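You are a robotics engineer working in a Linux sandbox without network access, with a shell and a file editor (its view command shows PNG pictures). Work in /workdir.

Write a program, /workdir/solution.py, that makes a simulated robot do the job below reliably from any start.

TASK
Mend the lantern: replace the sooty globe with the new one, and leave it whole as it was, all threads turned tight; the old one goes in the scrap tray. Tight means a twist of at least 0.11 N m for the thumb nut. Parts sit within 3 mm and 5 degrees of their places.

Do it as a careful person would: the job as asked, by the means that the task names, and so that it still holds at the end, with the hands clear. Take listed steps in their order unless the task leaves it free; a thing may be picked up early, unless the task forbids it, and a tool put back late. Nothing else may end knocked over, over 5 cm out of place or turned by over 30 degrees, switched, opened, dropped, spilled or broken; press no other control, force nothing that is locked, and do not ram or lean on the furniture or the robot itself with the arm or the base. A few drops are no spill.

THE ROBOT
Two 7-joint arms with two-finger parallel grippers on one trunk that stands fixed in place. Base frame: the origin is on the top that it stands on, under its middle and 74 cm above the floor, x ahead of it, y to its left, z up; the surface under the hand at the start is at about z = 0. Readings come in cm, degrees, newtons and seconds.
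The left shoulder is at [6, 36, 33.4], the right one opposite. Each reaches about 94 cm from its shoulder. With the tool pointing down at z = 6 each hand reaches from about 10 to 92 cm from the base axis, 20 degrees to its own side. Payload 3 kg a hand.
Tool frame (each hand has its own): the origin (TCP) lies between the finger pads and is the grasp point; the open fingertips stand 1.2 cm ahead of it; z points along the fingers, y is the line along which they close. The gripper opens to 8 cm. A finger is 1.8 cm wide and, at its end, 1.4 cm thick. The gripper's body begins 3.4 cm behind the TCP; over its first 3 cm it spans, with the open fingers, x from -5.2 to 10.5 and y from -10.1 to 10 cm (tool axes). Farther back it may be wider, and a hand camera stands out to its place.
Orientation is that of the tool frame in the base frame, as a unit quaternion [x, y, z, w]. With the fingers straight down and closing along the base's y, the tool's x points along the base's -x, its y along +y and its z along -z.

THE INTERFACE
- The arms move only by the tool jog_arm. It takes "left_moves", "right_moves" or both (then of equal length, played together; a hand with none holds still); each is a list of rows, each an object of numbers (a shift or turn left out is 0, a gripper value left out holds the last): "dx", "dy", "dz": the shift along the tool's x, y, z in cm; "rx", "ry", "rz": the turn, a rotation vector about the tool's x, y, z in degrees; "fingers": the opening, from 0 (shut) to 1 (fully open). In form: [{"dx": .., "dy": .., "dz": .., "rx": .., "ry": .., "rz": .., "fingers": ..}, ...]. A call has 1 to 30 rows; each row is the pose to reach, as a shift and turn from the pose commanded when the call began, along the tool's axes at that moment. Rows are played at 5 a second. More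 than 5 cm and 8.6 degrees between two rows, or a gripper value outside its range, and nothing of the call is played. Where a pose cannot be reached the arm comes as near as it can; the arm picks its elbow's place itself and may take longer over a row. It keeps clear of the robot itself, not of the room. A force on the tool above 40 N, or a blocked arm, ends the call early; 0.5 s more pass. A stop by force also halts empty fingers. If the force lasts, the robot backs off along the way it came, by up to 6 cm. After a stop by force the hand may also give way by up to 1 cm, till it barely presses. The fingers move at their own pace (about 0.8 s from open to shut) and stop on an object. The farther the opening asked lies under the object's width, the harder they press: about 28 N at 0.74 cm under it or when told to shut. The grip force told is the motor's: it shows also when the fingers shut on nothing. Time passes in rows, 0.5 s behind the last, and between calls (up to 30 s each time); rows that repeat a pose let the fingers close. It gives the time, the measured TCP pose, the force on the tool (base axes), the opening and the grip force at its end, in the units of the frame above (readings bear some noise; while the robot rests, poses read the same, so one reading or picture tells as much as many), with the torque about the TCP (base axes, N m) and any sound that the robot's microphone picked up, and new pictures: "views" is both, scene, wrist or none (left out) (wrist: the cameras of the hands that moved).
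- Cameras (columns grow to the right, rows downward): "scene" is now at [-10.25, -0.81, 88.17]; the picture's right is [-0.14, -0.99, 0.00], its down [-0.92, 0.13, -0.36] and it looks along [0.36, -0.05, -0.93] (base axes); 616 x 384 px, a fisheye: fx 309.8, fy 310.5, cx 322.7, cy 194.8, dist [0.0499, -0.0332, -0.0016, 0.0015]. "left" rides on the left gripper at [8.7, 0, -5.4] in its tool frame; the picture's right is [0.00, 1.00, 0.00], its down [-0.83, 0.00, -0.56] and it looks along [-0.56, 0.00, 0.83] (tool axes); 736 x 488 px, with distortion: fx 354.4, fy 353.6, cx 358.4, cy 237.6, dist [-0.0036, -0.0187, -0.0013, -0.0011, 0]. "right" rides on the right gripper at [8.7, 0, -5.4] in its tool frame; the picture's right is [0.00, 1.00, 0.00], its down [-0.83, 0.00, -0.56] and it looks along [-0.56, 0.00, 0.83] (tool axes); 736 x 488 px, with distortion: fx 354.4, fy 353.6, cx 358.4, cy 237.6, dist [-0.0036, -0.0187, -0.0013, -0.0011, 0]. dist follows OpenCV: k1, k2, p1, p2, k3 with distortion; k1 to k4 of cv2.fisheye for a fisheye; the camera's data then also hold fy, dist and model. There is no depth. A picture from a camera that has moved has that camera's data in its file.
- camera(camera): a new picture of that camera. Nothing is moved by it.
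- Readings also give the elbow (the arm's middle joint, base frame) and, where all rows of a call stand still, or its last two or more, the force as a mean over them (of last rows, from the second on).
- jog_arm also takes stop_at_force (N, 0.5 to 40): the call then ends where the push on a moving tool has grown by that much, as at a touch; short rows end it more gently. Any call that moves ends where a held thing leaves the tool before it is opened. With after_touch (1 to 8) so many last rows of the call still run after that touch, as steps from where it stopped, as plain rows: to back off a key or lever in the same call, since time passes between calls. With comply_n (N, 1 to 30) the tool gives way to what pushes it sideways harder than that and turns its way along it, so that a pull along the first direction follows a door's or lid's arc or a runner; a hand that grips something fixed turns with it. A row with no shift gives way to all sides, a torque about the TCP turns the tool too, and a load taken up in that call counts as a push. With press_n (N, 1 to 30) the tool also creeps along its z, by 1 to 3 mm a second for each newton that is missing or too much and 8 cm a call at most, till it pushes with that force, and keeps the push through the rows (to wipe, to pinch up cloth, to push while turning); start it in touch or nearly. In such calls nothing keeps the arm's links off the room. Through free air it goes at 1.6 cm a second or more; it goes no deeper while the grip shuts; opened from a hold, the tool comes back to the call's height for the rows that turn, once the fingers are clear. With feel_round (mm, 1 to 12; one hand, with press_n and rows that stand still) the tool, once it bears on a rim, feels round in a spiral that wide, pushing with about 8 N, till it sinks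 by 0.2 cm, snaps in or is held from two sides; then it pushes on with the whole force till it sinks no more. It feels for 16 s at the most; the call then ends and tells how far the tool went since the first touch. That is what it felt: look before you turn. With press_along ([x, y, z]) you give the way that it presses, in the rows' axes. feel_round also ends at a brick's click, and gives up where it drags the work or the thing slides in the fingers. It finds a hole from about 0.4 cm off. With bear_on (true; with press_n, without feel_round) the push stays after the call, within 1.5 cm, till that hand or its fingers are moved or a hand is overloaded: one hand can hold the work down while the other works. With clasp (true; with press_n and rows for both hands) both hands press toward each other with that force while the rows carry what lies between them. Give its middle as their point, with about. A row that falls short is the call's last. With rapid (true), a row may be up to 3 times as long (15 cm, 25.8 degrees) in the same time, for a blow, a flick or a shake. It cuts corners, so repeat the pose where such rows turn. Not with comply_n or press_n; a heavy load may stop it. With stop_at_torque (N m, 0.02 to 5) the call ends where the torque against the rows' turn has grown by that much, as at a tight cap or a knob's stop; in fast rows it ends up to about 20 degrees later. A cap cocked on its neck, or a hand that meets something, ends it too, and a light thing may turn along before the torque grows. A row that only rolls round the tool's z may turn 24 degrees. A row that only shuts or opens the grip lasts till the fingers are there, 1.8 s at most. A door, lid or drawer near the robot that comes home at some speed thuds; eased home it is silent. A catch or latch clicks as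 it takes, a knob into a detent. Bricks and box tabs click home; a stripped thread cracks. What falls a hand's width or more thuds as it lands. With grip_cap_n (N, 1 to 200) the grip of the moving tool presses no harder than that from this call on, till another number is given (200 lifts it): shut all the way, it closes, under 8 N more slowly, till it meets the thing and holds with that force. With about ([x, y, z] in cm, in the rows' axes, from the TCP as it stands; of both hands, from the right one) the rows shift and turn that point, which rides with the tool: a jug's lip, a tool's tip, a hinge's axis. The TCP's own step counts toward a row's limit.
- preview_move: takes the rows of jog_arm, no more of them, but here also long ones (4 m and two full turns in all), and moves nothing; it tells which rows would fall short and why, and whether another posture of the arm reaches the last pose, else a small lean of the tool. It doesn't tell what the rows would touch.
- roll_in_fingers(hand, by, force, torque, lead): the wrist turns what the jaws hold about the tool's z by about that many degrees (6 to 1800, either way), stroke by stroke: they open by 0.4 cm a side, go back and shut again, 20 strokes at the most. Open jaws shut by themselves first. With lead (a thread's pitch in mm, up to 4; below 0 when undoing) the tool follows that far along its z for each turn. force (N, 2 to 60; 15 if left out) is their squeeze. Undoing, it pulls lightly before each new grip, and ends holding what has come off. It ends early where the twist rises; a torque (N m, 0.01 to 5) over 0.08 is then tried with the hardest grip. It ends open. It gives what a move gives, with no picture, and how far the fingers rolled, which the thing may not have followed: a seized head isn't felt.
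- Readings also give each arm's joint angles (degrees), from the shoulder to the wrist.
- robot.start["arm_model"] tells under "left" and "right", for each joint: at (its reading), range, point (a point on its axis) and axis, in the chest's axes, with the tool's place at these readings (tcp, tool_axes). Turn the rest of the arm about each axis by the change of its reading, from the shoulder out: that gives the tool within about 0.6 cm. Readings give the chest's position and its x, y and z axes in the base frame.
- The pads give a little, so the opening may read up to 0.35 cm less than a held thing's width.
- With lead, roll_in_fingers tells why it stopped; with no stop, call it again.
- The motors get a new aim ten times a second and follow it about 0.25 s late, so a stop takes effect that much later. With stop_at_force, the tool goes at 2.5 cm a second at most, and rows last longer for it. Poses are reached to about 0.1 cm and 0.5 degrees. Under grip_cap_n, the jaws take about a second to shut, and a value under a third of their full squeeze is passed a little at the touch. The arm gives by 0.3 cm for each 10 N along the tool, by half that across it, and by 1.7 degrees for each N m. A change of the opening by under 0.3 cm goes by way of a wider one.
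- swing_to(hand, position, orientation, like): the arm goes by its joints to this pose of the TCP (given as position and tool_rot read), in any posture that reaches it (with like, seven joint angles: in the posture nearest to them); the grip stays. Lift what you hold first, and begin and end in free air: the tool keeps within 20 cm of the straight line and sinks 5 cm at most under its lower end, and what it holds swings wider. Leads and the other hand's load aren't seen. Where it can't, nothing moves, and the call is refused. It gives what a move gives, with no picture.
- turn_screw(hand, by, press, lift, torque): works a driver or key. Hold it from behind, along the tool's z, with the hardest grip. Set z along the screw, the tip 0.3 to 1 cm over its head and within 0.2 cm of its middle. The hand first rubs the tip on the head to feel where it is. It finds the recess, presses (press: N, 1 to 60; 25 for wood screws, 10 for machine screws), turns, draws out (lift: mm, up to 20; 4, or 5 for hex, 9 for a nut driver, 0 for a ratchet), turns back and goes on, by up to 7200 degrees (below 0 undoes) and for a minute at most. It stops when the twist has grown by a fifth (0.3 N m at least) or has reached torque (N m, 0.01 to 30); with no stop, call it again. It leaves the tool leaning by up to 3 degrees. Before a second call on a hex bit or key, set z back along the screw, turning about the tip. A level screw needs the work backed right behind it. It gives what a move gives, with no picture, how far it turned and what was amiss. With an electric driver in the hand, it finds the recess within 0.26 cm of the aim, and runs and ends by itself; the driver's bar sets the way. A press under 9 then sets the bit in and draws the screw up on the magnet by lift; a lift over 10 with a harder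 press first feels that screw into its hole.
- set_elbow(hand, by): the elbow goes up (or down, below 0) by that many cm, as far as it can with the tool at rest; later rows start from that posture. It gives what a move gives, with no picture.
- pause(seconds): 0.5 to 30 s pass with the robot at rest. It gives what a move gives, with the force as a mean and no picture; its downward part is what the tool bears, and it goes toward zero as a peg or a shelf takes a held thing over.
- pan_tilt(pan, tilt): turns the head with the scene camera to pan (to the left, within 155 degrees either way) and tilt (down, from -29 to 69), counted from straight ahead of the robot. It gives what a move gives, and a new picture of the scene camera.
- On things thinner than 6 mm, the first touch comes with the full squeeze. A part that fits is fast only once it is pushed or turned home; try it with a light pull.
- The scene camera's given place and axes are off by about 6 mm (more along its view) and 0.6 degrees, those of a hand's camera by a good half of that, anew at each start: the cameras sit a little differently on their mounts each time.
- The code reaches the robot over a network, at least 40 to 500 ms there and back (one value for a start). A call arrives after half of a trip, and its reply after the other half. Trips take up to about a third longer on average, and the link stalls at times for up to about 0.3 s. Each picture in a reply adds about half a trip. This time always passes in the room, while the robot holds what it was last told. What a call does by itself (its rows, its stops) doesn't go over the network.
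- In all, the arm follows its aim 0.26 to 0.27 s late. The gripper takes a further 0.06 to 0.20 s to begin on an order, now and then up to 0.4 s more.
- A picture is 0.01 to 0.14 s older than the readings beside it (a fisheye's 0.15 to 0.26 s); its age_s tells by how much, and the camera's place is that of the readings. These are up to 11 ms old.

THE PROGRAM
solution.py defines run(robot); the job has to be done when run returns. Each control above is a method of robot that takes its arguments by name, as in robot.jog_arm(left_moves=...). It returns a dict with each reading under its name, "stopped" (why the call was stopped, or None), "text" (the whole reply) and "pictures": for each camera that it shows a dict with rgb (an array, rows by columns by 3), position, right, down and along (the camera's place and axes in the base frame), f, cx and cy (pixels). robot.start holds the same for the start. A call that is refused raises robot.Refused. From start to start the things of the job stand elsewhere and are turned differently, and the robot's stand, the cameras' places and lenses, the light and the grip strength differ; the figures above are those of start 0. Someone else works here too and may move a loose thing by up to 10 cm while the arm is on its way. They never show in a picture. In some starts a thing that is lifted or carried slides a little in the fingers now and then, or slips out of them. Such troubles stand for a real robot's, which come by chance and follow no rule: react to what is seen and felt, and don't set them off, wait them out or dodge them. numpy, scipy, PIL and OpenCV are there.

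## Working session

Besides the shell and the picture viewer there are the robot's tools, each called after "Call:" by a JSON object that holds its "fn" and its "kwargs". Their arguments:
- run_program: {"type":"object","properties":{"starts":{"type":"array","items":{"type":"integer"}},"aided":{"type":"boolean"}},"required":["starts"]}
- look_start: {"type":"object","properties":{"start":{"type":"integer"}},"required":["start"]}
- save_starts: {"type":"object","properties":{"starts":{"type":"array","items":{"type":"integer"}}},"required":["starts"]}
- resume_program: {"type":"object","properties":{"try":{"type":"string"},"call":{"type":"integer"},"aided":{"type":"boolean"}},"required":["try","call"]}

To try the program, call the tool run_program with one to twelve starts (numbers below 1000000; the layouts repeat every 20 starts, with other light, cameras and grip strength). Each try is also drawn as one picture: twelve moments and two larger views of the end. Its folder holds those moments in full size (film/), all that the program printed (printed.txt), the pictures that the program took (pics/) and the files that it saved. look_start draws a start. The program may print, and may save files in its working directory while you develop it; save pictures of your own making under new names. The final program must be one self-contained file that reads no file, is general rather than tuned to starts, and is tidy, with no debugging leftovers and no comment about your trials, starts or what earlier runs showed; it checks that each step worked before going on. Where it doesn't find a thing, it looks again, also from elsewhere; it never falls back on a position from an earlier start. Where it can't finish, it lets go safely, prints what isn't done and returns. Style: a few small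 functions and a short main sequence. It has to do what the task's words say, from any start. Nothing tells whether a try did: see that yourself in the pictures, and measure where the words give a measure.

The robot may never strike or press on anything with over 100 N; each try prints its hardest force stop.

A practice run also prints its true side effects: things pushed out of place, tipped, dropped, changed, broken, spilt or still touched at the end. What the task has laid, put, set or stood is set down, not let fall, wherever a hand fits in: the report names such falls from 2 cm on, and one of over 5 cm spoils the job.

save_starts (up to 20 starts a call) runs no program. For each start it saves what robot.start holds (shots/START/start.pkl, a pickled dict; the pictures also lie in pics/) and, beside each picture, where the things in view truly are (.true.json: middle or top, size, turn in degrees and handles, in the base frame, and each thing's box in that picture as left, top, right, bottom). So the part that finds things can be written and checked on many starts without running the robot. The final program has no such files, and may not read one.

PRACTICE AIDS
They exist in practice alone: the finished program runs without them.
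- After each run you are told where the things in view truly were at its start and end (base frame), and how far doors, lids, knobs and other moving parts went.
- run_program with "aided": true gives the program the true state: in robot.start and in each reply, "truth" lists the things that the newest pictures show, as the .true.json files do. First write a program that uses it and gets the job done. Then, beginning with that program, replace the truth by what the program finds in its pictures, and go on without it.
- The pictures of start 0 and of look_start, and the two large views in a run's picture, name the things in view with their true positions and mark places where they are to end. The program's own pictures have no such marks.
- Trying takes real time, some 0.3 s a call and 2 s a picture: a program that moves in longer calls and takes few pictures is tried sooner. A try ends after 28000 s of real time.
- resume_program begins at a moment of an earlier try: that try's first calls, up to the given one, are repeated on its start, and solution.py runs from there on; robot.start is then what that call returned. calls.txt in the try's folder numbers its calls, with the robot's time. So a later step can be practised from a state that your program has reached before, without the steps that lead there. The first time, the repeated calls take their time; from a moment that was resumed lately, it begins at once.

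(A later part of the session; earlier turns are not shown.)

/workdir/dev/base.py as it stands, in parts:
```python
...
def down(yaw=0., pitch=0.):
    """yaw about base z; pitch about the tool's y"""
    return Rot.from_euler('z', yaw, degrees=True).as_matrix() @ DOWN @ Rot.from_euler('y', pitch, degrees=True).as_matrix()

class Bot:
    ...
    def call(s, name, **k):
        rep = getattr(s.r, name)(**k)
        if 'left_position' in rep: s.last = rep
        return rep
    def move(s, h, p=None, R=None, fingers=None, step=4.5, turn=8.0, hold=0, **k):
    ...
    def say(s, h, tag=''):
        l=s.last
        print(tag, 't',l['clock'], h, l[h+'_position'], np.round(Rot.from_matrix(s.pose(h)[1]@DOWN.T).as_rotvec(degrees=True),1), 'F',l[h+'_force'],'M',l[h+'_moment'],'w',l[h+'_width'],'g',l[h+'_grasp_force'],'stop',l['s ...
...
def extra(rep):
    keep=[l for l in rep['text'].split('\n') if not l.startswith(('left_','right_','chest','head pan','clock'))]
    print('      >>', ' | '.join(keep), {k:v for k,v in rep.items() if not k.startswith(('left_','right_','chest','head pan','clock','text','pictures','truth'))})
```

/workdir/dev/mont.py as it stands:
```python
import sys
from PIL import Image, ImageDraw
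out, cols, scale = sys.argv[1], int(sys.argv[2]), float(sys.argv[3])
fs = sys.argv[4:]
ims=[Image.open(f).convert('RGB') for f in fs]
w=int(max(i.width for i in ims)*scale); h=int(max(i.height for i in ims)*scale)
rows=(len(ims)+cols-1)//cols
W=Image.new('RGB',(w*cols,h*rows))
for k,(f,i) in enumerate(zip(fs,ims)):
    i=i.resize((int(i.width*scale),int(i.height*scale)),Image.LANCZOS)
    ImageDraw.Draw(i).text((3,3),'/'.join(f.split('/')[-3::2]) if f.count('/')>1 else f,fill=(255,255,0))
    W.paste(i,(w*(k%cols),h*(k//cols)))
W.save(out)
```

```bash
cd /workdir; D=$(ls -d runs/*|tail -1); cat $D/printed.txt | cut -c1-200 | grep -v "joints allow" | grep -v "gas lantern"; ls $D/pics/*.png
```

```text
 t 229.3 right [25.27, 5.04, 21.41] [-0.000e+00  1.000e-01 -1.115e+02] F [-0.2, -0.6, -0.2] M [-0.05, -0.04, -0.01] w 2.49 g 13.9 stop it has come off its thread and is still held
 t 230.8 right [25.27, 5.0, 22.41] [-0.000e+00  1.000e-01 -1.115e+02] F [0.4, 0.4, -0.7] M [0.0, 0.05, -0.01] w 2.49 g 27.6 stop None
      hood [25.3, 5.0, 17.7] -47.0 0 [16.1, 19.3]
      thumb nut [25.3, 5.0, 22.2] 23.0 0 [21.5, 23.0]
 t 232.4 right [25.31, 5.08, 25.4] [-1.000e-01 -0.000e+00 -1.115e+02] F [-0.2, -0.7, -1.3] M [0.01, -0.01, -0.02] w 2.49 g 27.6 stop None
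      hood [25.3, 5.0, 17.7] -47.0 0 [16.1, 19.3]
      thumb nut [25.3, 5.0, 25.2] 23.0 0 [24.4, 26.0]
 t 236.1 right [25.06, 5.19, 26.22] [ -0.1   0.  -33.5] F [0.6, -0.2, -0.1] M [0.0, 0.03, -0.01] w 2.49 g 27.8 stop None
      hood [25.3, 5.0, 17.7] -47.0 0 [16.1, 19.3]
      thumb nut [25.1, 5.2, 26.1] 101.0 0 [25.3, 26.8]
 t 237.2 right [25.07, 5.07, 26.24] [ -0.1   0.  -33.5] F [-0.1, -0.4, 0.4] M [0.02, -0.01, -0.01] w 2.49 g 27.5 stop None
 t 238.0 right [25.06, 5.07, 26.22] [ -0.1   0.  -33. ] F [0.2, 0.0, 0.7] M [-0.01, -0.03, -0.01] w 2.49 g 27.8 stop None
 t 242.2 right [24.74, 4.94, 25.59] [ -0.5  -0.6 -33. ] F [0.0, -0.7, -0.2] M [-0.01, 0.0, -0.03] w 2.49 g 27.9 stop None
      hood [25.3, 5.0, 17.7] -47.0 0 [16.1, 19.3]
      thumb nut [24.8, 4.9, 25.4] 102.0 1 [24.6, 26.2]
 t 243.8 right [24.75, 4.94, 25.59] [ -0.5  -0.6 -32.5] F [-0.8, -0.2, -0.3] M [0.03, 0.02, -0.03] w 4.76 g 0.1 stop None
      hood [25.3, 5.0, 17.7] -47.0 0 [16.1, 19.3]
      thumb nut [19.5, 1.8, 1.0] 89.0 27 [-0.5, 2.5]
 t 244.9 right [24.73, 4.84, 25.46] [ -0.5  -0.6 -32.5] F [-0.3, 0.5, 0.1] M [-0.03, -0.01, 0.0] w 4.76 g 0.0 stop None
      hood [25.3, 5.0, 17.7] -47.0 0 [16.1, 19.3]
      thumb nut [19.5, 1.8, 1.0] 89.0 27 [-0.5, 2.5]
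 t 245.9 right [24.63, 4.85, 25.47] [ -0.3  -1.  -32.5] F [-1.1, 0.1, 0.2] M [0.0, 0.02, 0.03] w 4.76 g 0.1 stop None
 t 246.7 right [24.55, 4.88, 25.58] [ -0.3  -1.  -32.5] F [0.8, 0.4, -0.4] M [-0.01, 0.0, 0.0] w 4.76 g 0.0 stop None
      hood [25.3, 5.0, 17.7] -47.0 0 [16.1, 19.3]
      thumb nut [19.5, 1.8, 1.0] 89.0 27 [-0.5, 2.5]
 t 247.8 right [24.55, 4.86, 25.58] [ -0.3  -1.  -32.5] F [-0.1, 0.2, 0.4] M [-0.01, 0.0, 0.04] w 4.76 g 0.1 stop None
      hood [25.3, 5.0, 17.7] -47.0 0 [16.1, 19.3]
      thumb nut [19.5, 1.8, 1.0] 89.0 27 [-0.5, 2.5]
 t 248.8 right [24.5, 4.77, 25.54] [ -0.3  -1.  -32.5] F [0.8, 0.3, -0.2] M [-0.01, 0.0, 0.0] w 4.76 g 0.1 stop None
      hood [25.3, 5.0, 17.7] -47.0 0 [16.1, 19.3]
      thumb nut [19.5, 1.8, 1.0] 89.0 27 [-0.5, 2.5]
 t 252.3 right [24.44, 4.77, 25.51] [ -0.5  -1.  -32.4] F [0.1, 0.7, -0.6] M [-0.03, 0.01, 0.01] w 0.01 g 0.0 stop None
      hood [25.3, 5.0, 17.7] -47.0 0 [16.1, 19.3]
      thumb nut [19.5, 1.8, 1.0] 89.0 27 [-0.5, 2.5]
 t 253.9 right [24.41, 4.76, 27.45] [ -0.5  -1.  -32.4] F [-0.1, -0.3, -0.5] M [-0.02, -0.01, 0.01] w 0.01 g 0.1 stop None
      hood [25.3, 5.0, 17.7] -47.0 0 [16.1, 19.3]
      thumb nut [19.5, 1.8, 1.0] 89.0 27 [-0.5, 2.5]
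 t 256.1 right [24.32, 4.67, 31.68] [ -0.5  -1.  -32.9] F [-0.1, -1.2, 0.7] M [-0.01, 0.0, 0.02] w 0.01 g 0.1 stop None
      hood [25.3, 5.0, 17.7] -47.0 0 [16.1, 19.3]
      thumb nut [19.5, 1.8, 1.0] 89.0 27 [-0.5, 2.5]
 t 257.2 right [24.33, 4.65, 31.56] [ -0.5  -1.  -32.9] F [-0.4, 0.4, -1.3] M [-0.03, 0.01, -0.05] w 0.01 g 0.1 stop None
 t 258.0 right [24.35, 4.65, 31.46] [ -0.5  -1.  -32.9] F [-0.2, -0.7, 0.2] M [0.0, 0.01, 0.02] w 0.01 g 0.1 stop None
 t 263.0 right [24.09, 4.38, 29.97] [  0.1  -1.  -31.9] F [-1.4, -0.3, -0.8] M [0.01, -0.02, 0.01] w 0.01 g 0.0 stop None
      hood [25.3, 5.0, 17.7] -47.0 0 [16.1, 19.3]
      thumb nut [19.5, 1.8, 1.0] 89.0 27 [-0.5, 2.5]
 t 265.2 right [24.1, 4.38, 29.97] [  0.1  -1.  -31.9] F [-0.5, -0.6, 0.8] M [-0.01, -0.03, -0.01] w 8.04 g 0.1 stop None
      hood [25.3, 5.0, 17.7] -47.0 0 [16.1, 19.3]
      thumb nut [19.5, 1.8, 1.0] 89.0 27 [-0.5, 2.5]
 t 266.3 right [24.11, 4.37, 29.87] [  0.1  -1.  -31.9] F [-0.2, 0.5, 0.3] M [-0.02, 0.02, 0.0] w 8.04 g 0.0 stop None
      hood [25.3, 5.0, 17.7] -47.0 0 [16.1, 19.3]
      thumb nut [19.5, 1.8, 1.0] 89.0 27 [-0.5, 2.5]
 t 267.3 right [24.05, 4.32, 29.87] [  0.1  -1.  -31.9] F [-0.2, -0.4, -0.6] M [0.0, 0.0, -0.02] w 8.04 g 0.2 stop None
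 t 268.1 right [23.97, 4.3, 29.81] [  0.1  -1.3 -31.7] F [-0.8, 0.3, 0.6] M [0.03, 0.01, 0.0] w 8.04 g 0.1 stop None
      new globe [10.4, 15.8, 3.1] 119.0 0 [0.0, 6.2]
      hood [25.3, 5.0, 17.7] -47.0 0 [16.1, 19.3]
      thumb nut [19.5, 1.8, 1.0] 89.0 27 [-0.5, 2.5]
      sooty globe [25.4, 5.0, 13.5] -58.0 0 [10.4, 16.6]
 t 269.2 right [23.84, 4.16, 29.75] [  0.1  -1.3 -31.7] F [0.7, -0.2, 0.5] M [0.01, -0.01, 0.01] w 8.04 g 0.0 stop None
      new globe [10.4, 15.8, 3.1] 119.0 0 [0.0, 6.2]
      hood [25.3, 5.0, 17.7] -47.0 0 [16.1, 19.3]
      thumb nut [19.5, 1.8, 1.0] 89.0 27 [-0.5, 2.5]
      sooty globe [25.4, 5.0, 13.5] -58.0 0 [10.4, 16.6]
runs/007_start0/pics/059_right.png
runs/007_start0/pics/061_right.png
runs/007_start0/pics/063_right.png
runs/007_start0/pics/071_right.png
runs/007_start0/pics/073_right.png
runs/007_start0/pics/075_right.png
runs/007_start0/pics/078_right.png
runs/007_start0/pics/080_right.png
runs/007_start0/pics/082_right.png
runs/007_start0/pics/084_right.png
runs/007_start0/pics/086_right.png
runs/007_start0/pics/089_right.png
runs/007_start0/pics/096_right.png
runs/007_start0/pics/098_right.png
runs/007_start0/pics/100_right.png
runs/007_start0/pics/103_right.png
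runs/007_start0/pics/105_right.png
```

```bash
cd /workdir; cat > dev/e1.py <<'EOF'
def run(robot):
    b = Bot(robot)
    q=lambda R:[float(x) for x in Rot.from_matrix(R).as_quat()]
    def sw(h,p,R,like=None):
        try:
            k={} if like is None else dict(like=like)
            r=b.call('swing_to',hand=h,position=p,orientation=q(R),**k); b.say(h); print('   ',r[h+'_joint angles']); extra(r)
        except robot.Refused as e: print('refused',e)
    sw('left',[36,66,42],down(45),[-45,0,0,110,0,70,0])
    sw('right',[36,-66,42],down(-45),[-45,0,0,110,0,70,0])
    b.call('pan_tilt',pan=0,tilt=69)
    b.call('pan_tilt',pan=0,tilt=45)
    sw('left',[40,22,40],down(0),[20,0,0,110,0,70,20])
    sw('right',[40,-2,40],down(90,-45),[45,0,0,110,0,70,-45])
    b.call('camera',camera='right'); b.call('camera',camera='scene')
    sw('left',[40,22,40],down(90),[20,0,0,110,0,70,110])
    b.call('camera',camera='right')
    sw('left',[40,22,40],down(-90),[20,0,0,110,0,70,-70])
    b.call('camera',camera='right')
    b.move('left',fingers=0.3,hold=3)
    b.call('camera',camera='right')
    r=b.call('preview_move',right_moves=[dict(dz=10),dict(dz=30),dict(dz=30,dx=40)]); print(r)
    r=b.call('preview_move',right_moves=[dict(dz=-3)]); print(r)
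EOF
cat dev/base.py dev/e1.py > solution.py
```

```text
(no output)
```

Call:
{"fn": "run_program", "kwargs": {"starts": [0], "aided": true}}

```text
start 0: the program ran to its end; ended at 25 s after 16 calls; force stops 0; side effects: none; picture: runs/008_start0/film.png
truly, at the start (base frame, cm): gas lantern middle [25.0, 5.0, 10.4], turned -98.0 degrees; new globe middle [10.4, 15.8, 3.1], turned 119.0 degrees; hood middle [25.0, 5.0, 17.7], turned -98.0 degrees; thumb nut middle [25.0, 5.0, 20.1], turned -98.0 degrees; sooty globe middle [25.0, 5.0, 13.5], turned -98.0 degrees; scrap tray top [26.4, -11.7, 0.4], turned -83.0 degrees; leaflet middle [56.8, -12.7, 13.3], turned -91.0 degrees
truly, at the end (base frame, cm): gas lantern middle [25.0, 5.0, 10.4], turned -98.0 degrees; new globe middle [10.4, 15.8, 3.1], turned 119.0 degrees; hood middle [25.0, 5.0, 17.7], turned -98.0 degrees; thumb nut middle [25.0, 5.0, 20.1], turned -98.0 degrees; sooty globe middle [25.0, 5.0, 13.5], turned -98.0 degrees; scrap tray top [26.4, -11.7, 0.4], turned -83.0 degrees; leaflet middle [56.8, -12.7, 13.3], turned -91.0 degrees; scrap tray middle [26.4, -11.7, 1.5], turned -83.0 degrees
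 stop None
    [-11.5, -39.7, 27.5, 141.1, 17.5, 75.8, 95.9]
      >>  {'stopped': None}
 t 22.6 left [40.01, 22.0, 39.96] [  0.1   0.  -89.8] F [0.3, -0.4, -0.1] M [-0.01, -0.01, 0.01] w 8.0 g 0.1 stop None
    [23.1, -34.6, -0.5, 141.8, -0.4, 72.8, -67.2]
      >>  {'stopped': None}
{'stopped': None, 'text': 'every row is in reach', 'every row is in reach': '', 'truth': [{'name': 'gas lantern', 'centre': [25.0, 5.0, 10.4], 'size': [10.9, 10.9, 20.7], 'yaw': -98.0, 'tilt': 0, 'foot_top_z': [0.0, 20.7]}, {'name': 'new globe', 'centre': [10.4, 15.8, 3.1], 'size': [5.6, 5.6, 6.2], 'yaw': 119.0, 'tilt': 0, 'foot_top_z': [0.0, 6.2]}, {'name': 'hood', 'centre': [25.0, 5.0, 17.7], 'size': [7.3, 7.3, 3.2], 'yaw': -98.0, 'tilt': 0, 'foot_top_z': [16.1, 19.3]}, {'name': 'thumb nut', 'centre': [25.0, 5.0, 20.1], 'size': [2.6, 2.6, 1.5], 'yaw': -98.0, 'tilt': 0, 'foot_top_z': [19.3, 20.8]}, {'name': 'sooty globe', 'centre': [25.0, 5.0, 13.5], 'size': [5.6, 5.6, 6.2], 'yaw': -98.0, 'tilt': 0, 'foot_top_z': [10.4, 16.6]}, {'name': 'scrap tray', 'top': [26.4, -11.7, 0.4], 'size': [12.4, 10.4], 'yaw': -83.0}, {'name': 'leaflet', 'centre': [56.8, -12.7, 13.3], 'size': [42.0, 19.3, 26.5], 'yaw': -91.0, 'tilt': 0, 'foot_top_z': [0.0, 26.5]}, {'name': 'scrap tray', 'centre': [26.4, -11.7, 1.5], 'size': [13.0, 11.0, 3.0], 'yaw': -83.0, 'tilt': 0, 'foot_top_z': [0.0, 3.0]}], 'pictures': {}}
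{'stopped': None, 'text': 'every row is in reach', 'every row is in reach': '', 'truth': [{'name': 'gas lantern', 'centre': [25.0, 5.0, 10.4], 'size': [10.9, 10.9, 20.7], 'yaw': -98.0, 'tilt': 0, 'foot_top_z': [0.0, 20.7]}, {'name': 'new globe', 'centre': [10.4, 15.8, 3.1], 'size': [5.6, 5.6, 6.2], 'yaw': 119.0, 'tilt': 0, 'foot_top_z': [0.0, 6.2]}, {'name': 'hood', 'centre': [25.0, 5.0, 17.7], 'size': [7.3, 7.3, 3.2], 'yaw': -98.0, 'tilt': 0, 'foot_top_z': [16.1, 19.3]}, {'name': 'thumb nut', 'centre': [25.0, 5.0, 20.1], 'size': [2.6, 2.6, 1.5], 'yaw': -98.0, 'tilt': 0, 'foot_top_z': [19.3, 20.8]}, {'name': 'sooty globe', 'centre': [25.0, 5.0, 13.5], 'size': [5.6, 5.6, 6.2], 'yaw': -98.0, 'tilt': 0, 'foot_top_z': [10.4, 16.6]}, {'name': 'scrap tray', 'top': [26.4, -11.7, 0.4], 'size': [12.4, 10.4], 'yaw': -83.0}, {'name': 'leaflet', 'centre': [56.8, -12.7, 13.3], 'size': [42.0, 19.3, 26.5], 'yaw': -91.0, 'tilt': 0, 'foot_top_z': [0.0, 26.5]}, {'name': 'scrap tray', 'centre': [26.4, -11.7, 1.5], 'size': [13.0, 11.0, 3.0], 'yaw': -83.0, 'tilt': 0, 'foot_top_z': [0.0, 3.0]}], 'pictures': {}}
```

```bash
cd /workdir; D=$(ls -d runs/*|tail -1); cat $D/printed.txt | cut -c1-900; python3 dev/mont.py /tmp/a.png 2 1 $(ls $D/pics/*.png | grep -v 000_)
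```

```text
 t 2.3 left [35.92, 66.02, 41.97] [-0.4  0.  45. ] F [-0.2, -0.7, -0.1] M [0.02, -0.01, 0.0] w 8.0 g 0.0 stop None
    [-46.1, -24.4, 0.8, 130.7, 0.6, 73.8, -0.6]
      >>  {'stopped': None}
 t 5.0 right [35.96, -66.03, 42.01] [  0.   -0.1 -44.9] F [0.1, 0.6, -0.1] M [0.0, 0.0, -0.03] w 8.01 g 0.1 stop None
    [-46.3, -24.4, 1.1, 130.8, 0.5, 73.5, -0.5]
      >>  {'stopped': None}
 t 10.5 left [39.95, 21.97, 40.02] [ 0.1 -0.3  0.2] F [0.2, -0.3, -0.6] M [0.0, 0.04, -0.01] w 8.0 g 0.1 stop None
    [21.4, -34.8, 0.9, 141.8, 0.3, 72.8, 22.3]
      >>  {'stopped': None}
 t 14.8 right [39.95, -1.97, 40.0] [ 34.7 -35.1  85. ] F [-0.1, -0.5, 0.7] M [0.03, -0.01, -0.01] w 8.01 g 0.0 stop None
    [72.3, -30.8, -31.4, 146.5, 32.0, 33.3, -72.6]
      >>  {'stopped': None}
 t 17.7 left [40.0, 22.01, 39.97] [ 0.1 -0.3 90. ] F [-0.5, 0.3, 0.0] M [0.03, -0.01, -0.03] w 8.0 g 0.0 stop None
    [-11.5, -39.7, 27.5, 141.1, 17.5, 75.8, 95.9]
      >>  {'stopped': None}
 t 22.6 left [40.01, 22.0, 39.96] [  0.1   0.  -89.8] F [0.3, -0.4, -0.1] M [-0.01, -0.01, 0.01] w 8.0 g 0.1 stop None
    [23.1, -34.6, -0.5, 141.8, -0.4, 72.8, -67.2]
      >>  {'stopped': None}
{'stopped': None, 'text': 'every row is in reach', 'every row is in reach': '', 'truth': [{'name': 'gas lantern', 'centre': [25.0, 5.0, 10.4], 'size': [10.9, 10.9, 20.7], 'yaw': -98.0, 'tilt': 0, 'foot_top_z': [0.0, 20.7]}, {'name': 'new globe', 'centre': [10.4, 15.8, 3.1], 'size': [5.6, 5.6, 6.2], 'yaw': 119.0, 'tilt': 0, 'foot_top_z': [0.0, 6.2]}, {'name': 'hood', 'centre': [25.0, 5.0, 17.7], 'size': [7.3, 7.3, 3.2], 'yaw': -98.0, 'tilt': 0, 'foot_top_z': [16.1, 19.3]}, {'name': 'thumb nut', 'centre': [25.0, 5.0, 20.1], 'size': [2.6, 2.6, 1.5], 'yaw': -98.0, 'tilt': 0, 'foot_top_z': [19.3, 20.8]}, {'name': 'sooty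 globe', 'centre': [25.0, 5.0, 13.5], 'size': [5.6, 5.6, 6.2], 'yaw': -98.0, 'tilt': 0, 'foot_top_z': [10.4, 16.6]}, {'name': 'scrap tray', 'top': [26.4, -11.7, 0.4], 'size': [12.4, 10.4], 'yaw': -83.0}, {'name': 'leaflet', 'centre': [56.8, -12.7, 13.3], 'size': [42.0, 19.3, 26
{'stopped': None, 'text': 'every row is in reach', 'every row is in reach': '', 'truth': [{'name': 'gas lantern', 'centre': [25.0, 5.0, 10.4], 'size': [10.9, 10.9, 20.7], 'yaw': -98.0, 'tilt': 0, 'foot_top_z': [0.0, 20.7]}, {'name': 'new globe', 'centre': [10.4, 15.8, 3.1], 'size': [5.6, 5.6, 6.2], 'yaw': 119.0, 'tilt': 0, 'foot_top_z': [0.0, 6.2]}, {'name': 'hood', 'centre': [25.0, 5.0, 17.7], 'size': [7.3, 7.3, 3.2], 'yaw': -98.0, 'tilt': 0, 'foot_top_z': [16.1, 19.3]}, {'name': 'thumb nut', 'centre': [25.0, 5.0, 20.1], 'size': [2.6, 2.6, 1.5], 'yaw': -98.0, 'tilt': 0, 'foot_top_z': [19.3, 20.8]}, {'name': 'sooty globe', 'centre': [25.0, 5.0, 13.5], 'size': [5.6, 5.6, 6.2], 'yaw': -98.0, 'tilt': 0, 'foot_top_z': [10.4, 16.6]}, {'name': 'scrap tray', 'top': [26.4, -11.7, 0.4], 'size': [12.4, 10.4], 'yaw': -83.0}, {'name': 'leaflet', 'centre': [56.8, -12.7, 13.3], 'size': [42.0, 19.3, 26
```

View /tmp/a.png

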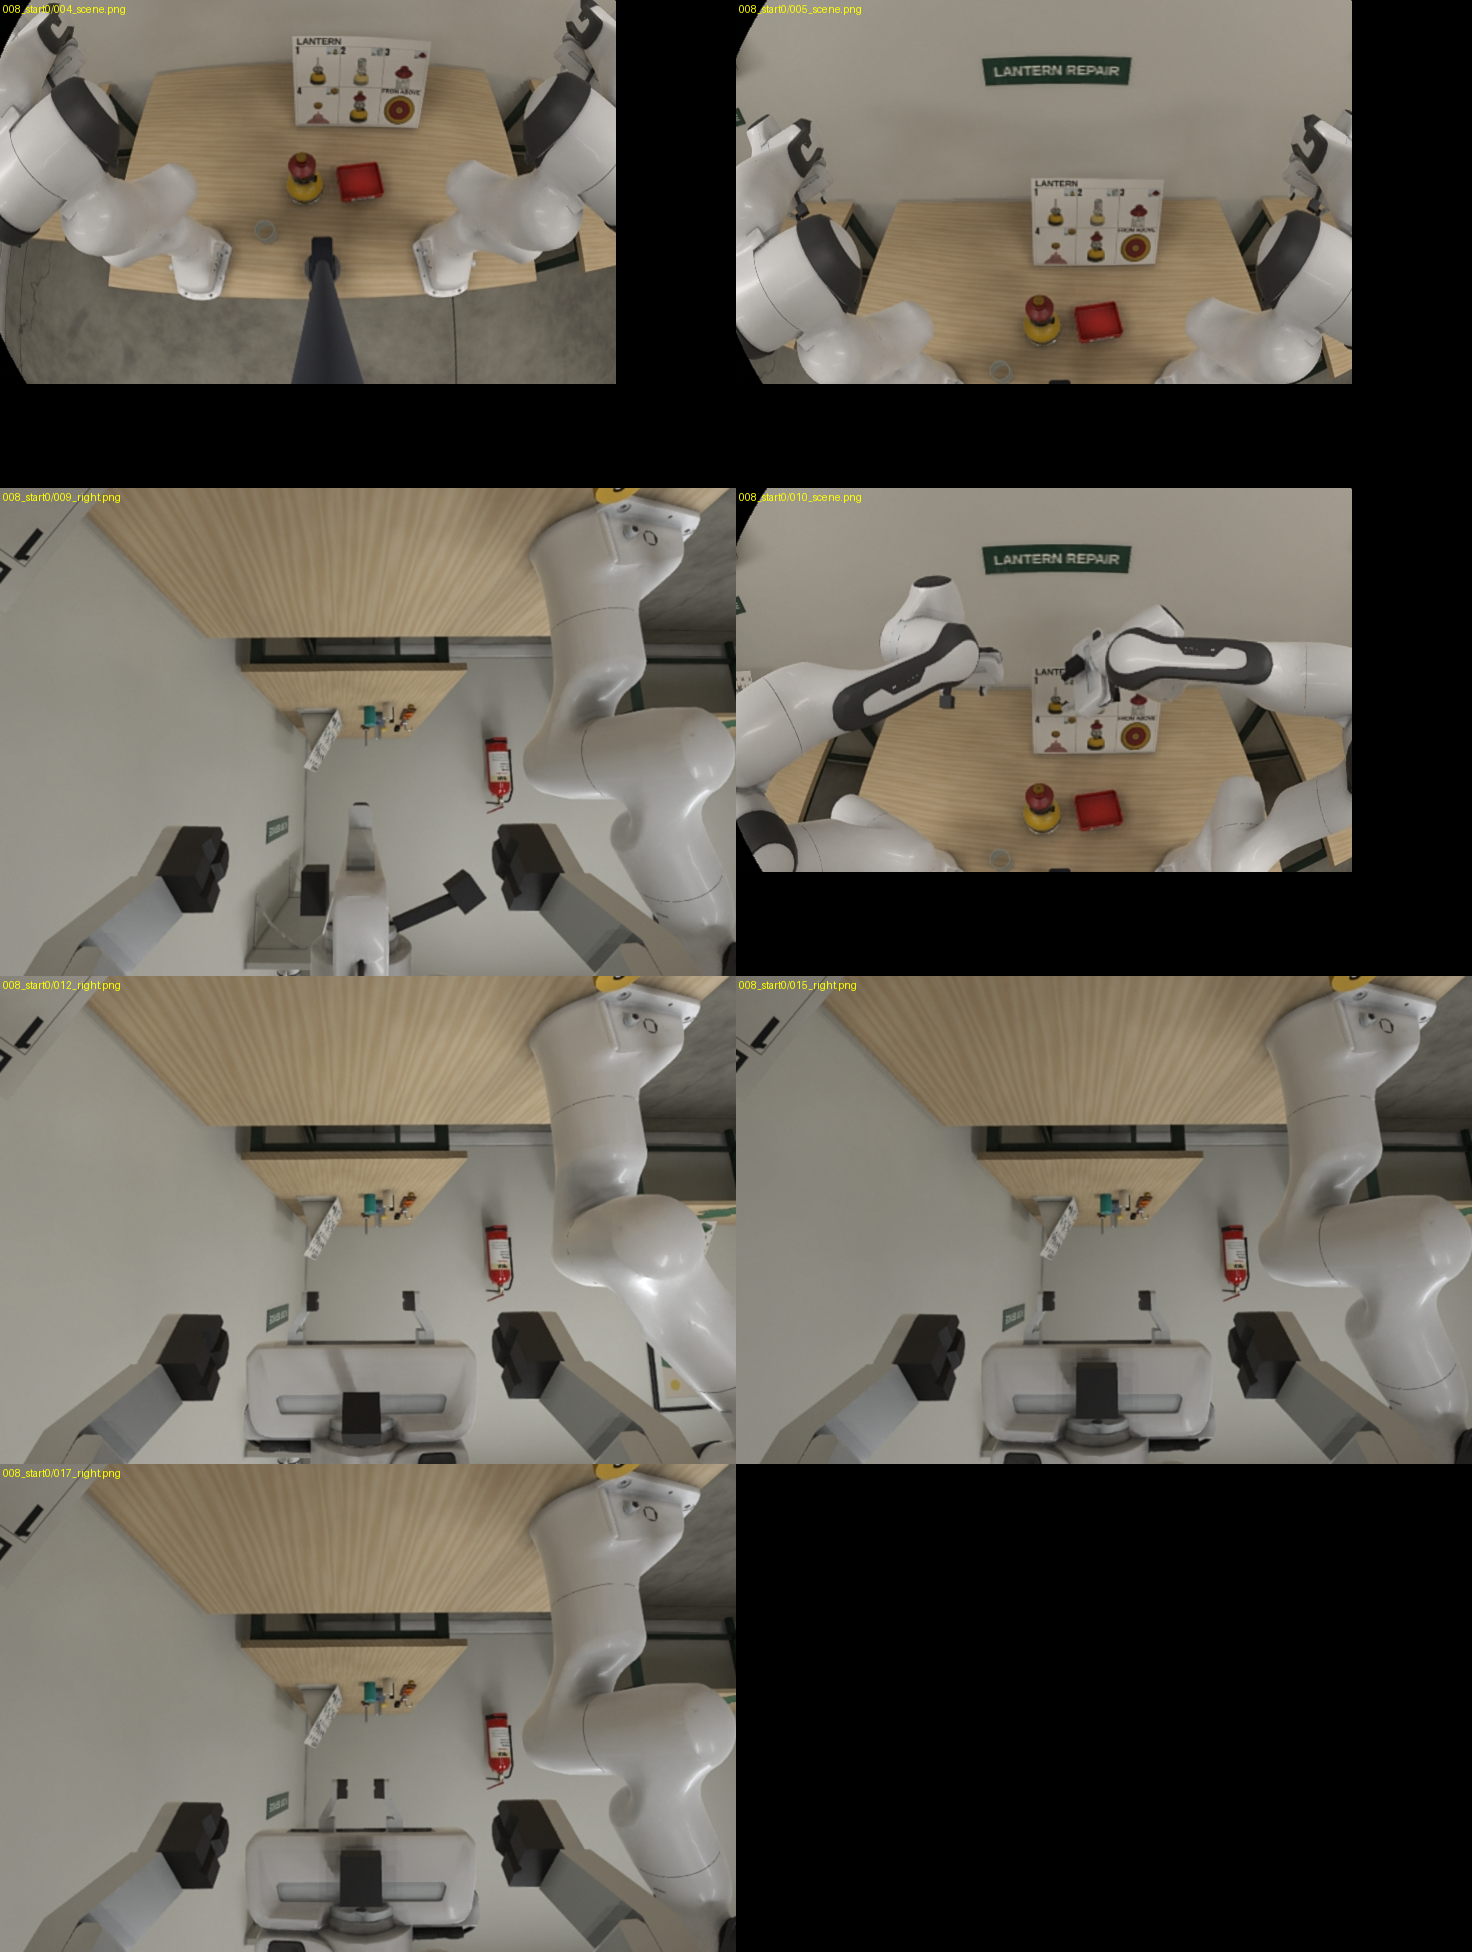

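```bash
cd /workdir; python3 -c "
from PIL import Image
D='runs/008_start0/pics/'
W=Image.new('RGB',(1600,1400))
W.paste(Image.open(D+'009_right.png').crop((290,300,490,488)).rotate(180).resize((800,752),Image.LANCZOS),(0,0))
W.paste(Image.open(D+'017_right.png').crop((260,300,460,488)).rotate(180).resize((800,752),Image.LANCZOS),(800,0))
a=Image.open(D+'009_right.png').point(lambda v:255*(v/255)**0.6)
W.paste(a.crop((140,325,250,435)).resize((640,640),Image.LANCZOS),(0,760))
W.paste(a.crop((470,325,580,435)).resize((640,640),Image.LANCZOS),(800,760))
W.save('/tmp/a.png')"; cat runs/008_start0/pics/009_right.json
```

```text
{"position": [39.94, -11.93, 37.72], "right": [-1.0, 0.0004, -0.003], "down": [-0.0029, 0.1911, 0.9815], "along": [0.001, 0.9815, -0.1911], "f": 354.4, "cx": 358.4, "cy": 237.6, "fy": 353.6, "dist": [-0.0036, -0.0187, -0.0013, -0.0011, 0], "model": "radial", "age_s": 0.041}
```

View /tmp/a.png

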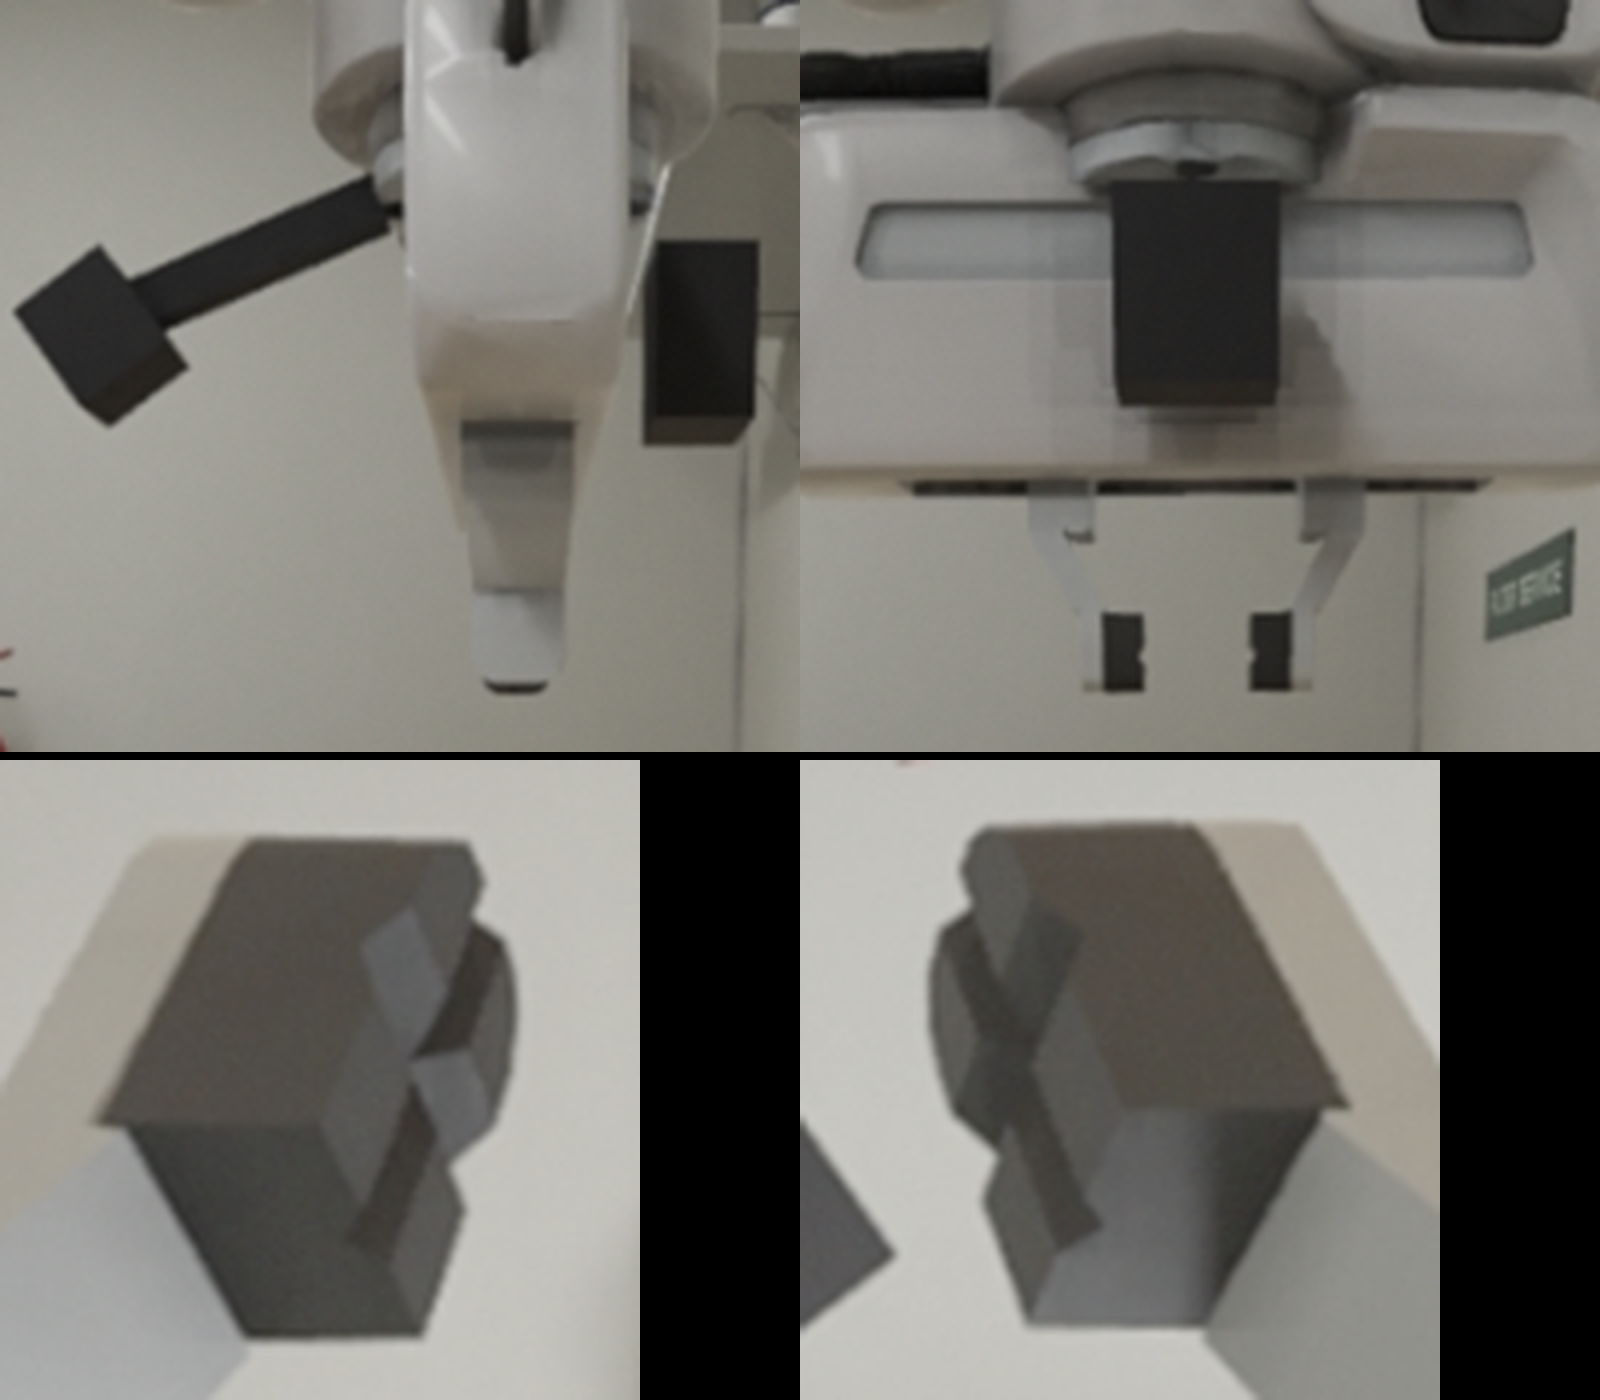

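```bash
cd /workdir; cat > dev/kin.py <<'EOF'
import numpy as np
from scipy.spatial.transform import Rotation

UP = np.array([0.0, 0.0, 1.0])
def turn(axis, degrees):
    return Rotation.from_rotvec(np.multiply.outer(np.radians(degrees), axis)).as_matrix()

def tool_axes(heading, lean=0.0):
    return turn(UP, heading) @ np.diag([-1.0, 1.0, -1.0]) @ turn([0, 1.0, 0], lean)

HAND_BALLS = np.array(
    [(0, y, z, r) for y in (-8, -5.3, -2.7, 0, 2.7, 5.3, 8) for z, r in ((-5.6, 2.3), (-8.0, 2.9))]
    + [(9.8, 0, -7.2, 2.5), (6.5, 0, -8.7, 1.3), (-4.0, 0, -6.3, 2.0), (-4.0, 0, -8.5, 2.0)]
    + [(0, y, -12.5, 3.0) for y in (-6.5, 6.5)] + [(0, 0, z, 4.8) for z in (-14, -19, -24)]
    + [(0, y, -2.0, 1.4) for y in (-5.3, 5.3)])

class Chain:
    def __init__(self, model, chest):
        self.at = np.array(model["at"])
        self.low, self.high = np.array(model["range"]).T
        self.points = np.array(model["point"]) + chest
        self.axes = np.array(model["axis"])
        self.axes /= np.linalg.norm(self.axes, axis=1, keepdims=True)
        self.tcp = np.array(model["tcp"]) + chest
        self.tool = Rotation.from_matrix(np.array(model["tool_axes"]).T).as_matrix()
        self.side = np.sign(self.points[0, 1])

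    def forward(self, q):
        rot, shift = np.tile(np.eye(3), (len(q), 1, 1)), np.zeros((len(q), 3))
        points, axes = [], []
        for j in range(7):
            points.append(rot @ self.points[j] + shift)
            axes.append(rot @ self.axes[j])
            rot = rot @ turn(self.axes[j], q[:, j] - self.at[j])
            shift = points[-1] - rot @ self.points[j]
        return rot @ self.tcp + shift, rot @ self.tool, np.stack(points, 1), np.stack(axes, 1)

    def solve(self, q, position, axes, rounds):
        for _ in range(rounds + 1):
            tcp, rot, points, joints = self.forward(q)
            error = np.hstack([(position - tcp) / 30, Rotation.from_matrix(axes @ rot.transpose(0, 2, 1)).as_rotvec()])
            jac = np.concatenate([np.cross(joints, tcp[:, None] - points) / 30, joints], 2)
            step = jac @ np.linalg.solve(jac.transpose(0, 2, 1) @ jac + 1e-3 * np.eye(6), error[..., None])
            step = np.degrees(step[..., 0])
            step *= np.minimum(1, 25 / (np.abs(step).max(1, keepdims=True) + 1e-9))
            q = np.clip(q + step, self.low, self.high)
        return q, np.linalg.norm(error, axis=1) < 0.005

    def balls(self, q):
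        tcp, rot, p, a = self.forward(q)
        forearm = a[:, 4] * -self.side
        out = -self.side * a[:, 5]
        body = [(p[:, 1] + k * a[:, 1], 6.0) for k in (-7, 7)]
        body += [(p[:, 1] + k * (p[:, 2] - p[:, 1]), 6.0) for k in (0.3, 0.55, 0.8)]
        body += [(p[:, 3] + k * a[:, 3], 5.7) for k in (-6, 6)]
        body += [(p[:, 4] - k * forearm, 5.7) for k in (33, 27, 21)]
        body += [(p[:, 4] - k * forearm + 8 * out, 4.5) for k in (16, 11, 5.5, 0)]
        body += [(p[:, 4] + k * out, 5.2) for k in (0, 5)]
        hand = tcp[:, None] + HAND_BALLS[:, :3] @ rot.transpose(0, 2, 1)
        return (np.concatenate([np.stack([c for c, _ in body], 1), hand], 1),
                np.concatenate([[r for _, r in body], HAND_BALLS[:, 3]]))
EOF
cat > dev/t_overlay.py <<'EOF'
import sys,pickle,cv2,json
sys.path.insert(0,'dev')
from kin import *
def proj(pic,P):
    M=np.array([pic['right'],pic['down'],pic['along']]); c=(P-np.array(pic['position']))@M.T
    r=np.hypot(c[:,0],c[:,1]); th=np.arctan2(r,c[:,2]); k=pic['dist']
    d=th*(1+k[0]*th**2+k[1]*th**4+k[2]*th**6+k[3]*th**8)
    return np.stack([pic['cx']+pic['f']*d*c[:,0]/r,pic['cy']+pic['fy']*d*c[:,1]/r],1),np.linalg.norm(c,axis=1)
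ims=[]
for s in (12,16,11,6):
    d=pickle.load(open(f'shots/{s}/start.pkl','rb')); pic=d['pictures']['scene']
    im=cv2.resize(pic['rgb'],None,fx=1.5,fy=1.5)
    for h in ('left','right'):
        c=Chain(d['arm_model'][h],np.array(d['chest position']))
        C,r=c.balls(np.array([d[h+'_joint angles']]))
        uv,z=proj(pic,C[0])
        for (u,v),zz,rr in zip(uv,z,r): cv2.circle(im,(int(u*1.5),int(v*1.5)),int(1.5*310*rr/zz),(255,0,0),1)
    ims.append(im)
cv2.imwrite('/tmp/a.png',np.vstack([np.hstack(ims[:2]),np.hstack(ims[2:])])[...,::-1])
EOF
python3 dev/t_overlay.py
```

```text
(no output)
```

View /tmp/a.png

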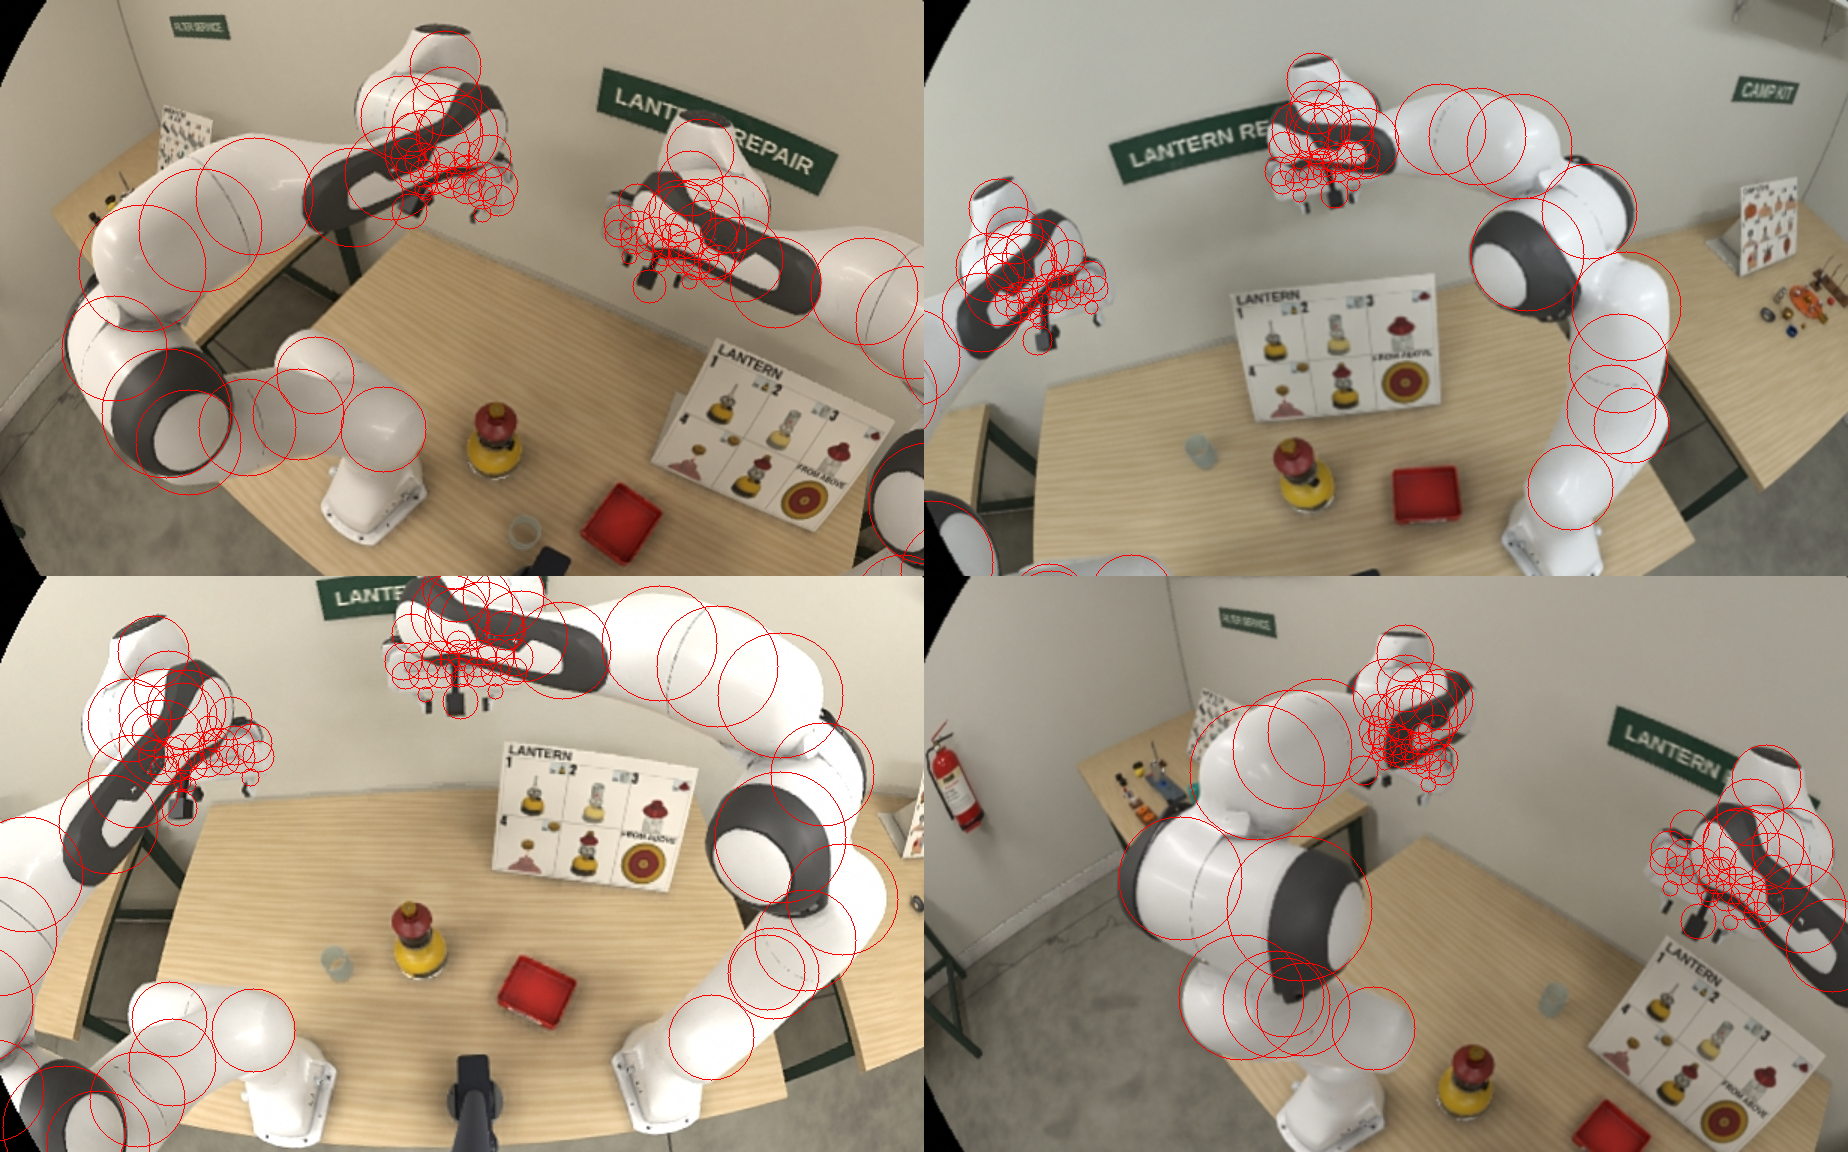

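```bash
cd /workdir; cat > dev/camutil.py <<'EOF'
import json,cv2,numpy as np
def load(f):
    p=json.load(open(f[:-4]+'.json')); p={k:(np.array(v) if isinstance(v,list) else v) for k,v in p.items()}
    p['rgb']=cv2.imread(f)[...,::-1].copy(); return p
def proj(pic,P):
    P=np.atleast_2d(np.array(P,float))
    M=np.array([pic['right'],pic['down'],pic['along']]); c=(P-np.array(pic['position']))@M.T; k=pic['dist']
    if pic['model']=='fisheye':
        r=np.hypot(c[:,0],c[:,1]); th=np.arctan2(r,c[:,2])
        d=th*(1+k[0]*th**2+k[1]*th**4+k[2]*th**6+k[3]*th**8); x,y=d*c[:,0]/r,d*c[:,1]/r
    else:
        a,b=c[:,0]/c[:,2],c[:,1]/c[:,2]; r2=a*a+b*b; g=1+k[0]*r2+k[1]*r2**2+k[4]*r2**3
        x=a*g+2*k[2]*a*b+k[3]*(r2+2*a*a); y=b*g+k[2]*(r2+2*b*b)+2*k[3]*a*b
    return np.stack([pic['cx']+pic['f']*x,pic['cy']+pic['fy']*y],1)
def circ(x,y,z,r,n=90):
    t=np.linspace(0,2*np.pi,n); return np.stack([x+r*np.cos(t),y+r*np.sin(t),z+0*t],1)
def draw(im,pic,P,col=(0,255,0),s=1):
    uv=(proj(pic,P)+0.5)*s-0.5
    cv2.polylines(im,[np.round(np.clip(uv,-5000,5000)*16).astype(np.int32)],False,col,1,cv2.LINE_AA,4)
EOF
cat > dev/t_mast.py <<'EOF'
import sys; sys.path.insert(0,'dev')
from camutil import *
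ims=[]
for f in ['runs/003_start0/pics/014_left.png','runs/004_start0/pics/004_left.png','runs/004_start0/pics/022_right.png','runs/004_start0/pics/029_right.png']:
    p=load(f); im=p['rgb'].copy()
    for z in (11,12.5):
        draw(im,p,[[-11,-3,z],[7.5,-3,z],[7.5,3,z],[-11,3,z],[-11,-3,z]])
    for z in (0,4): draw(im,p,circ(0,0,z,4.8),(255,0,0))
    draw(im,p,[[0,0,12],[-2,0,22]],(0,255,255))
    ims.append(im)
cv2.imwrite('/tmp/a.png',np.vstack([np.hstack(ims[:2]),np.hstack(ims[2:])])[...,::-1])
EOF
python3 dev/t_mast.py
```

```text
(no output)
```

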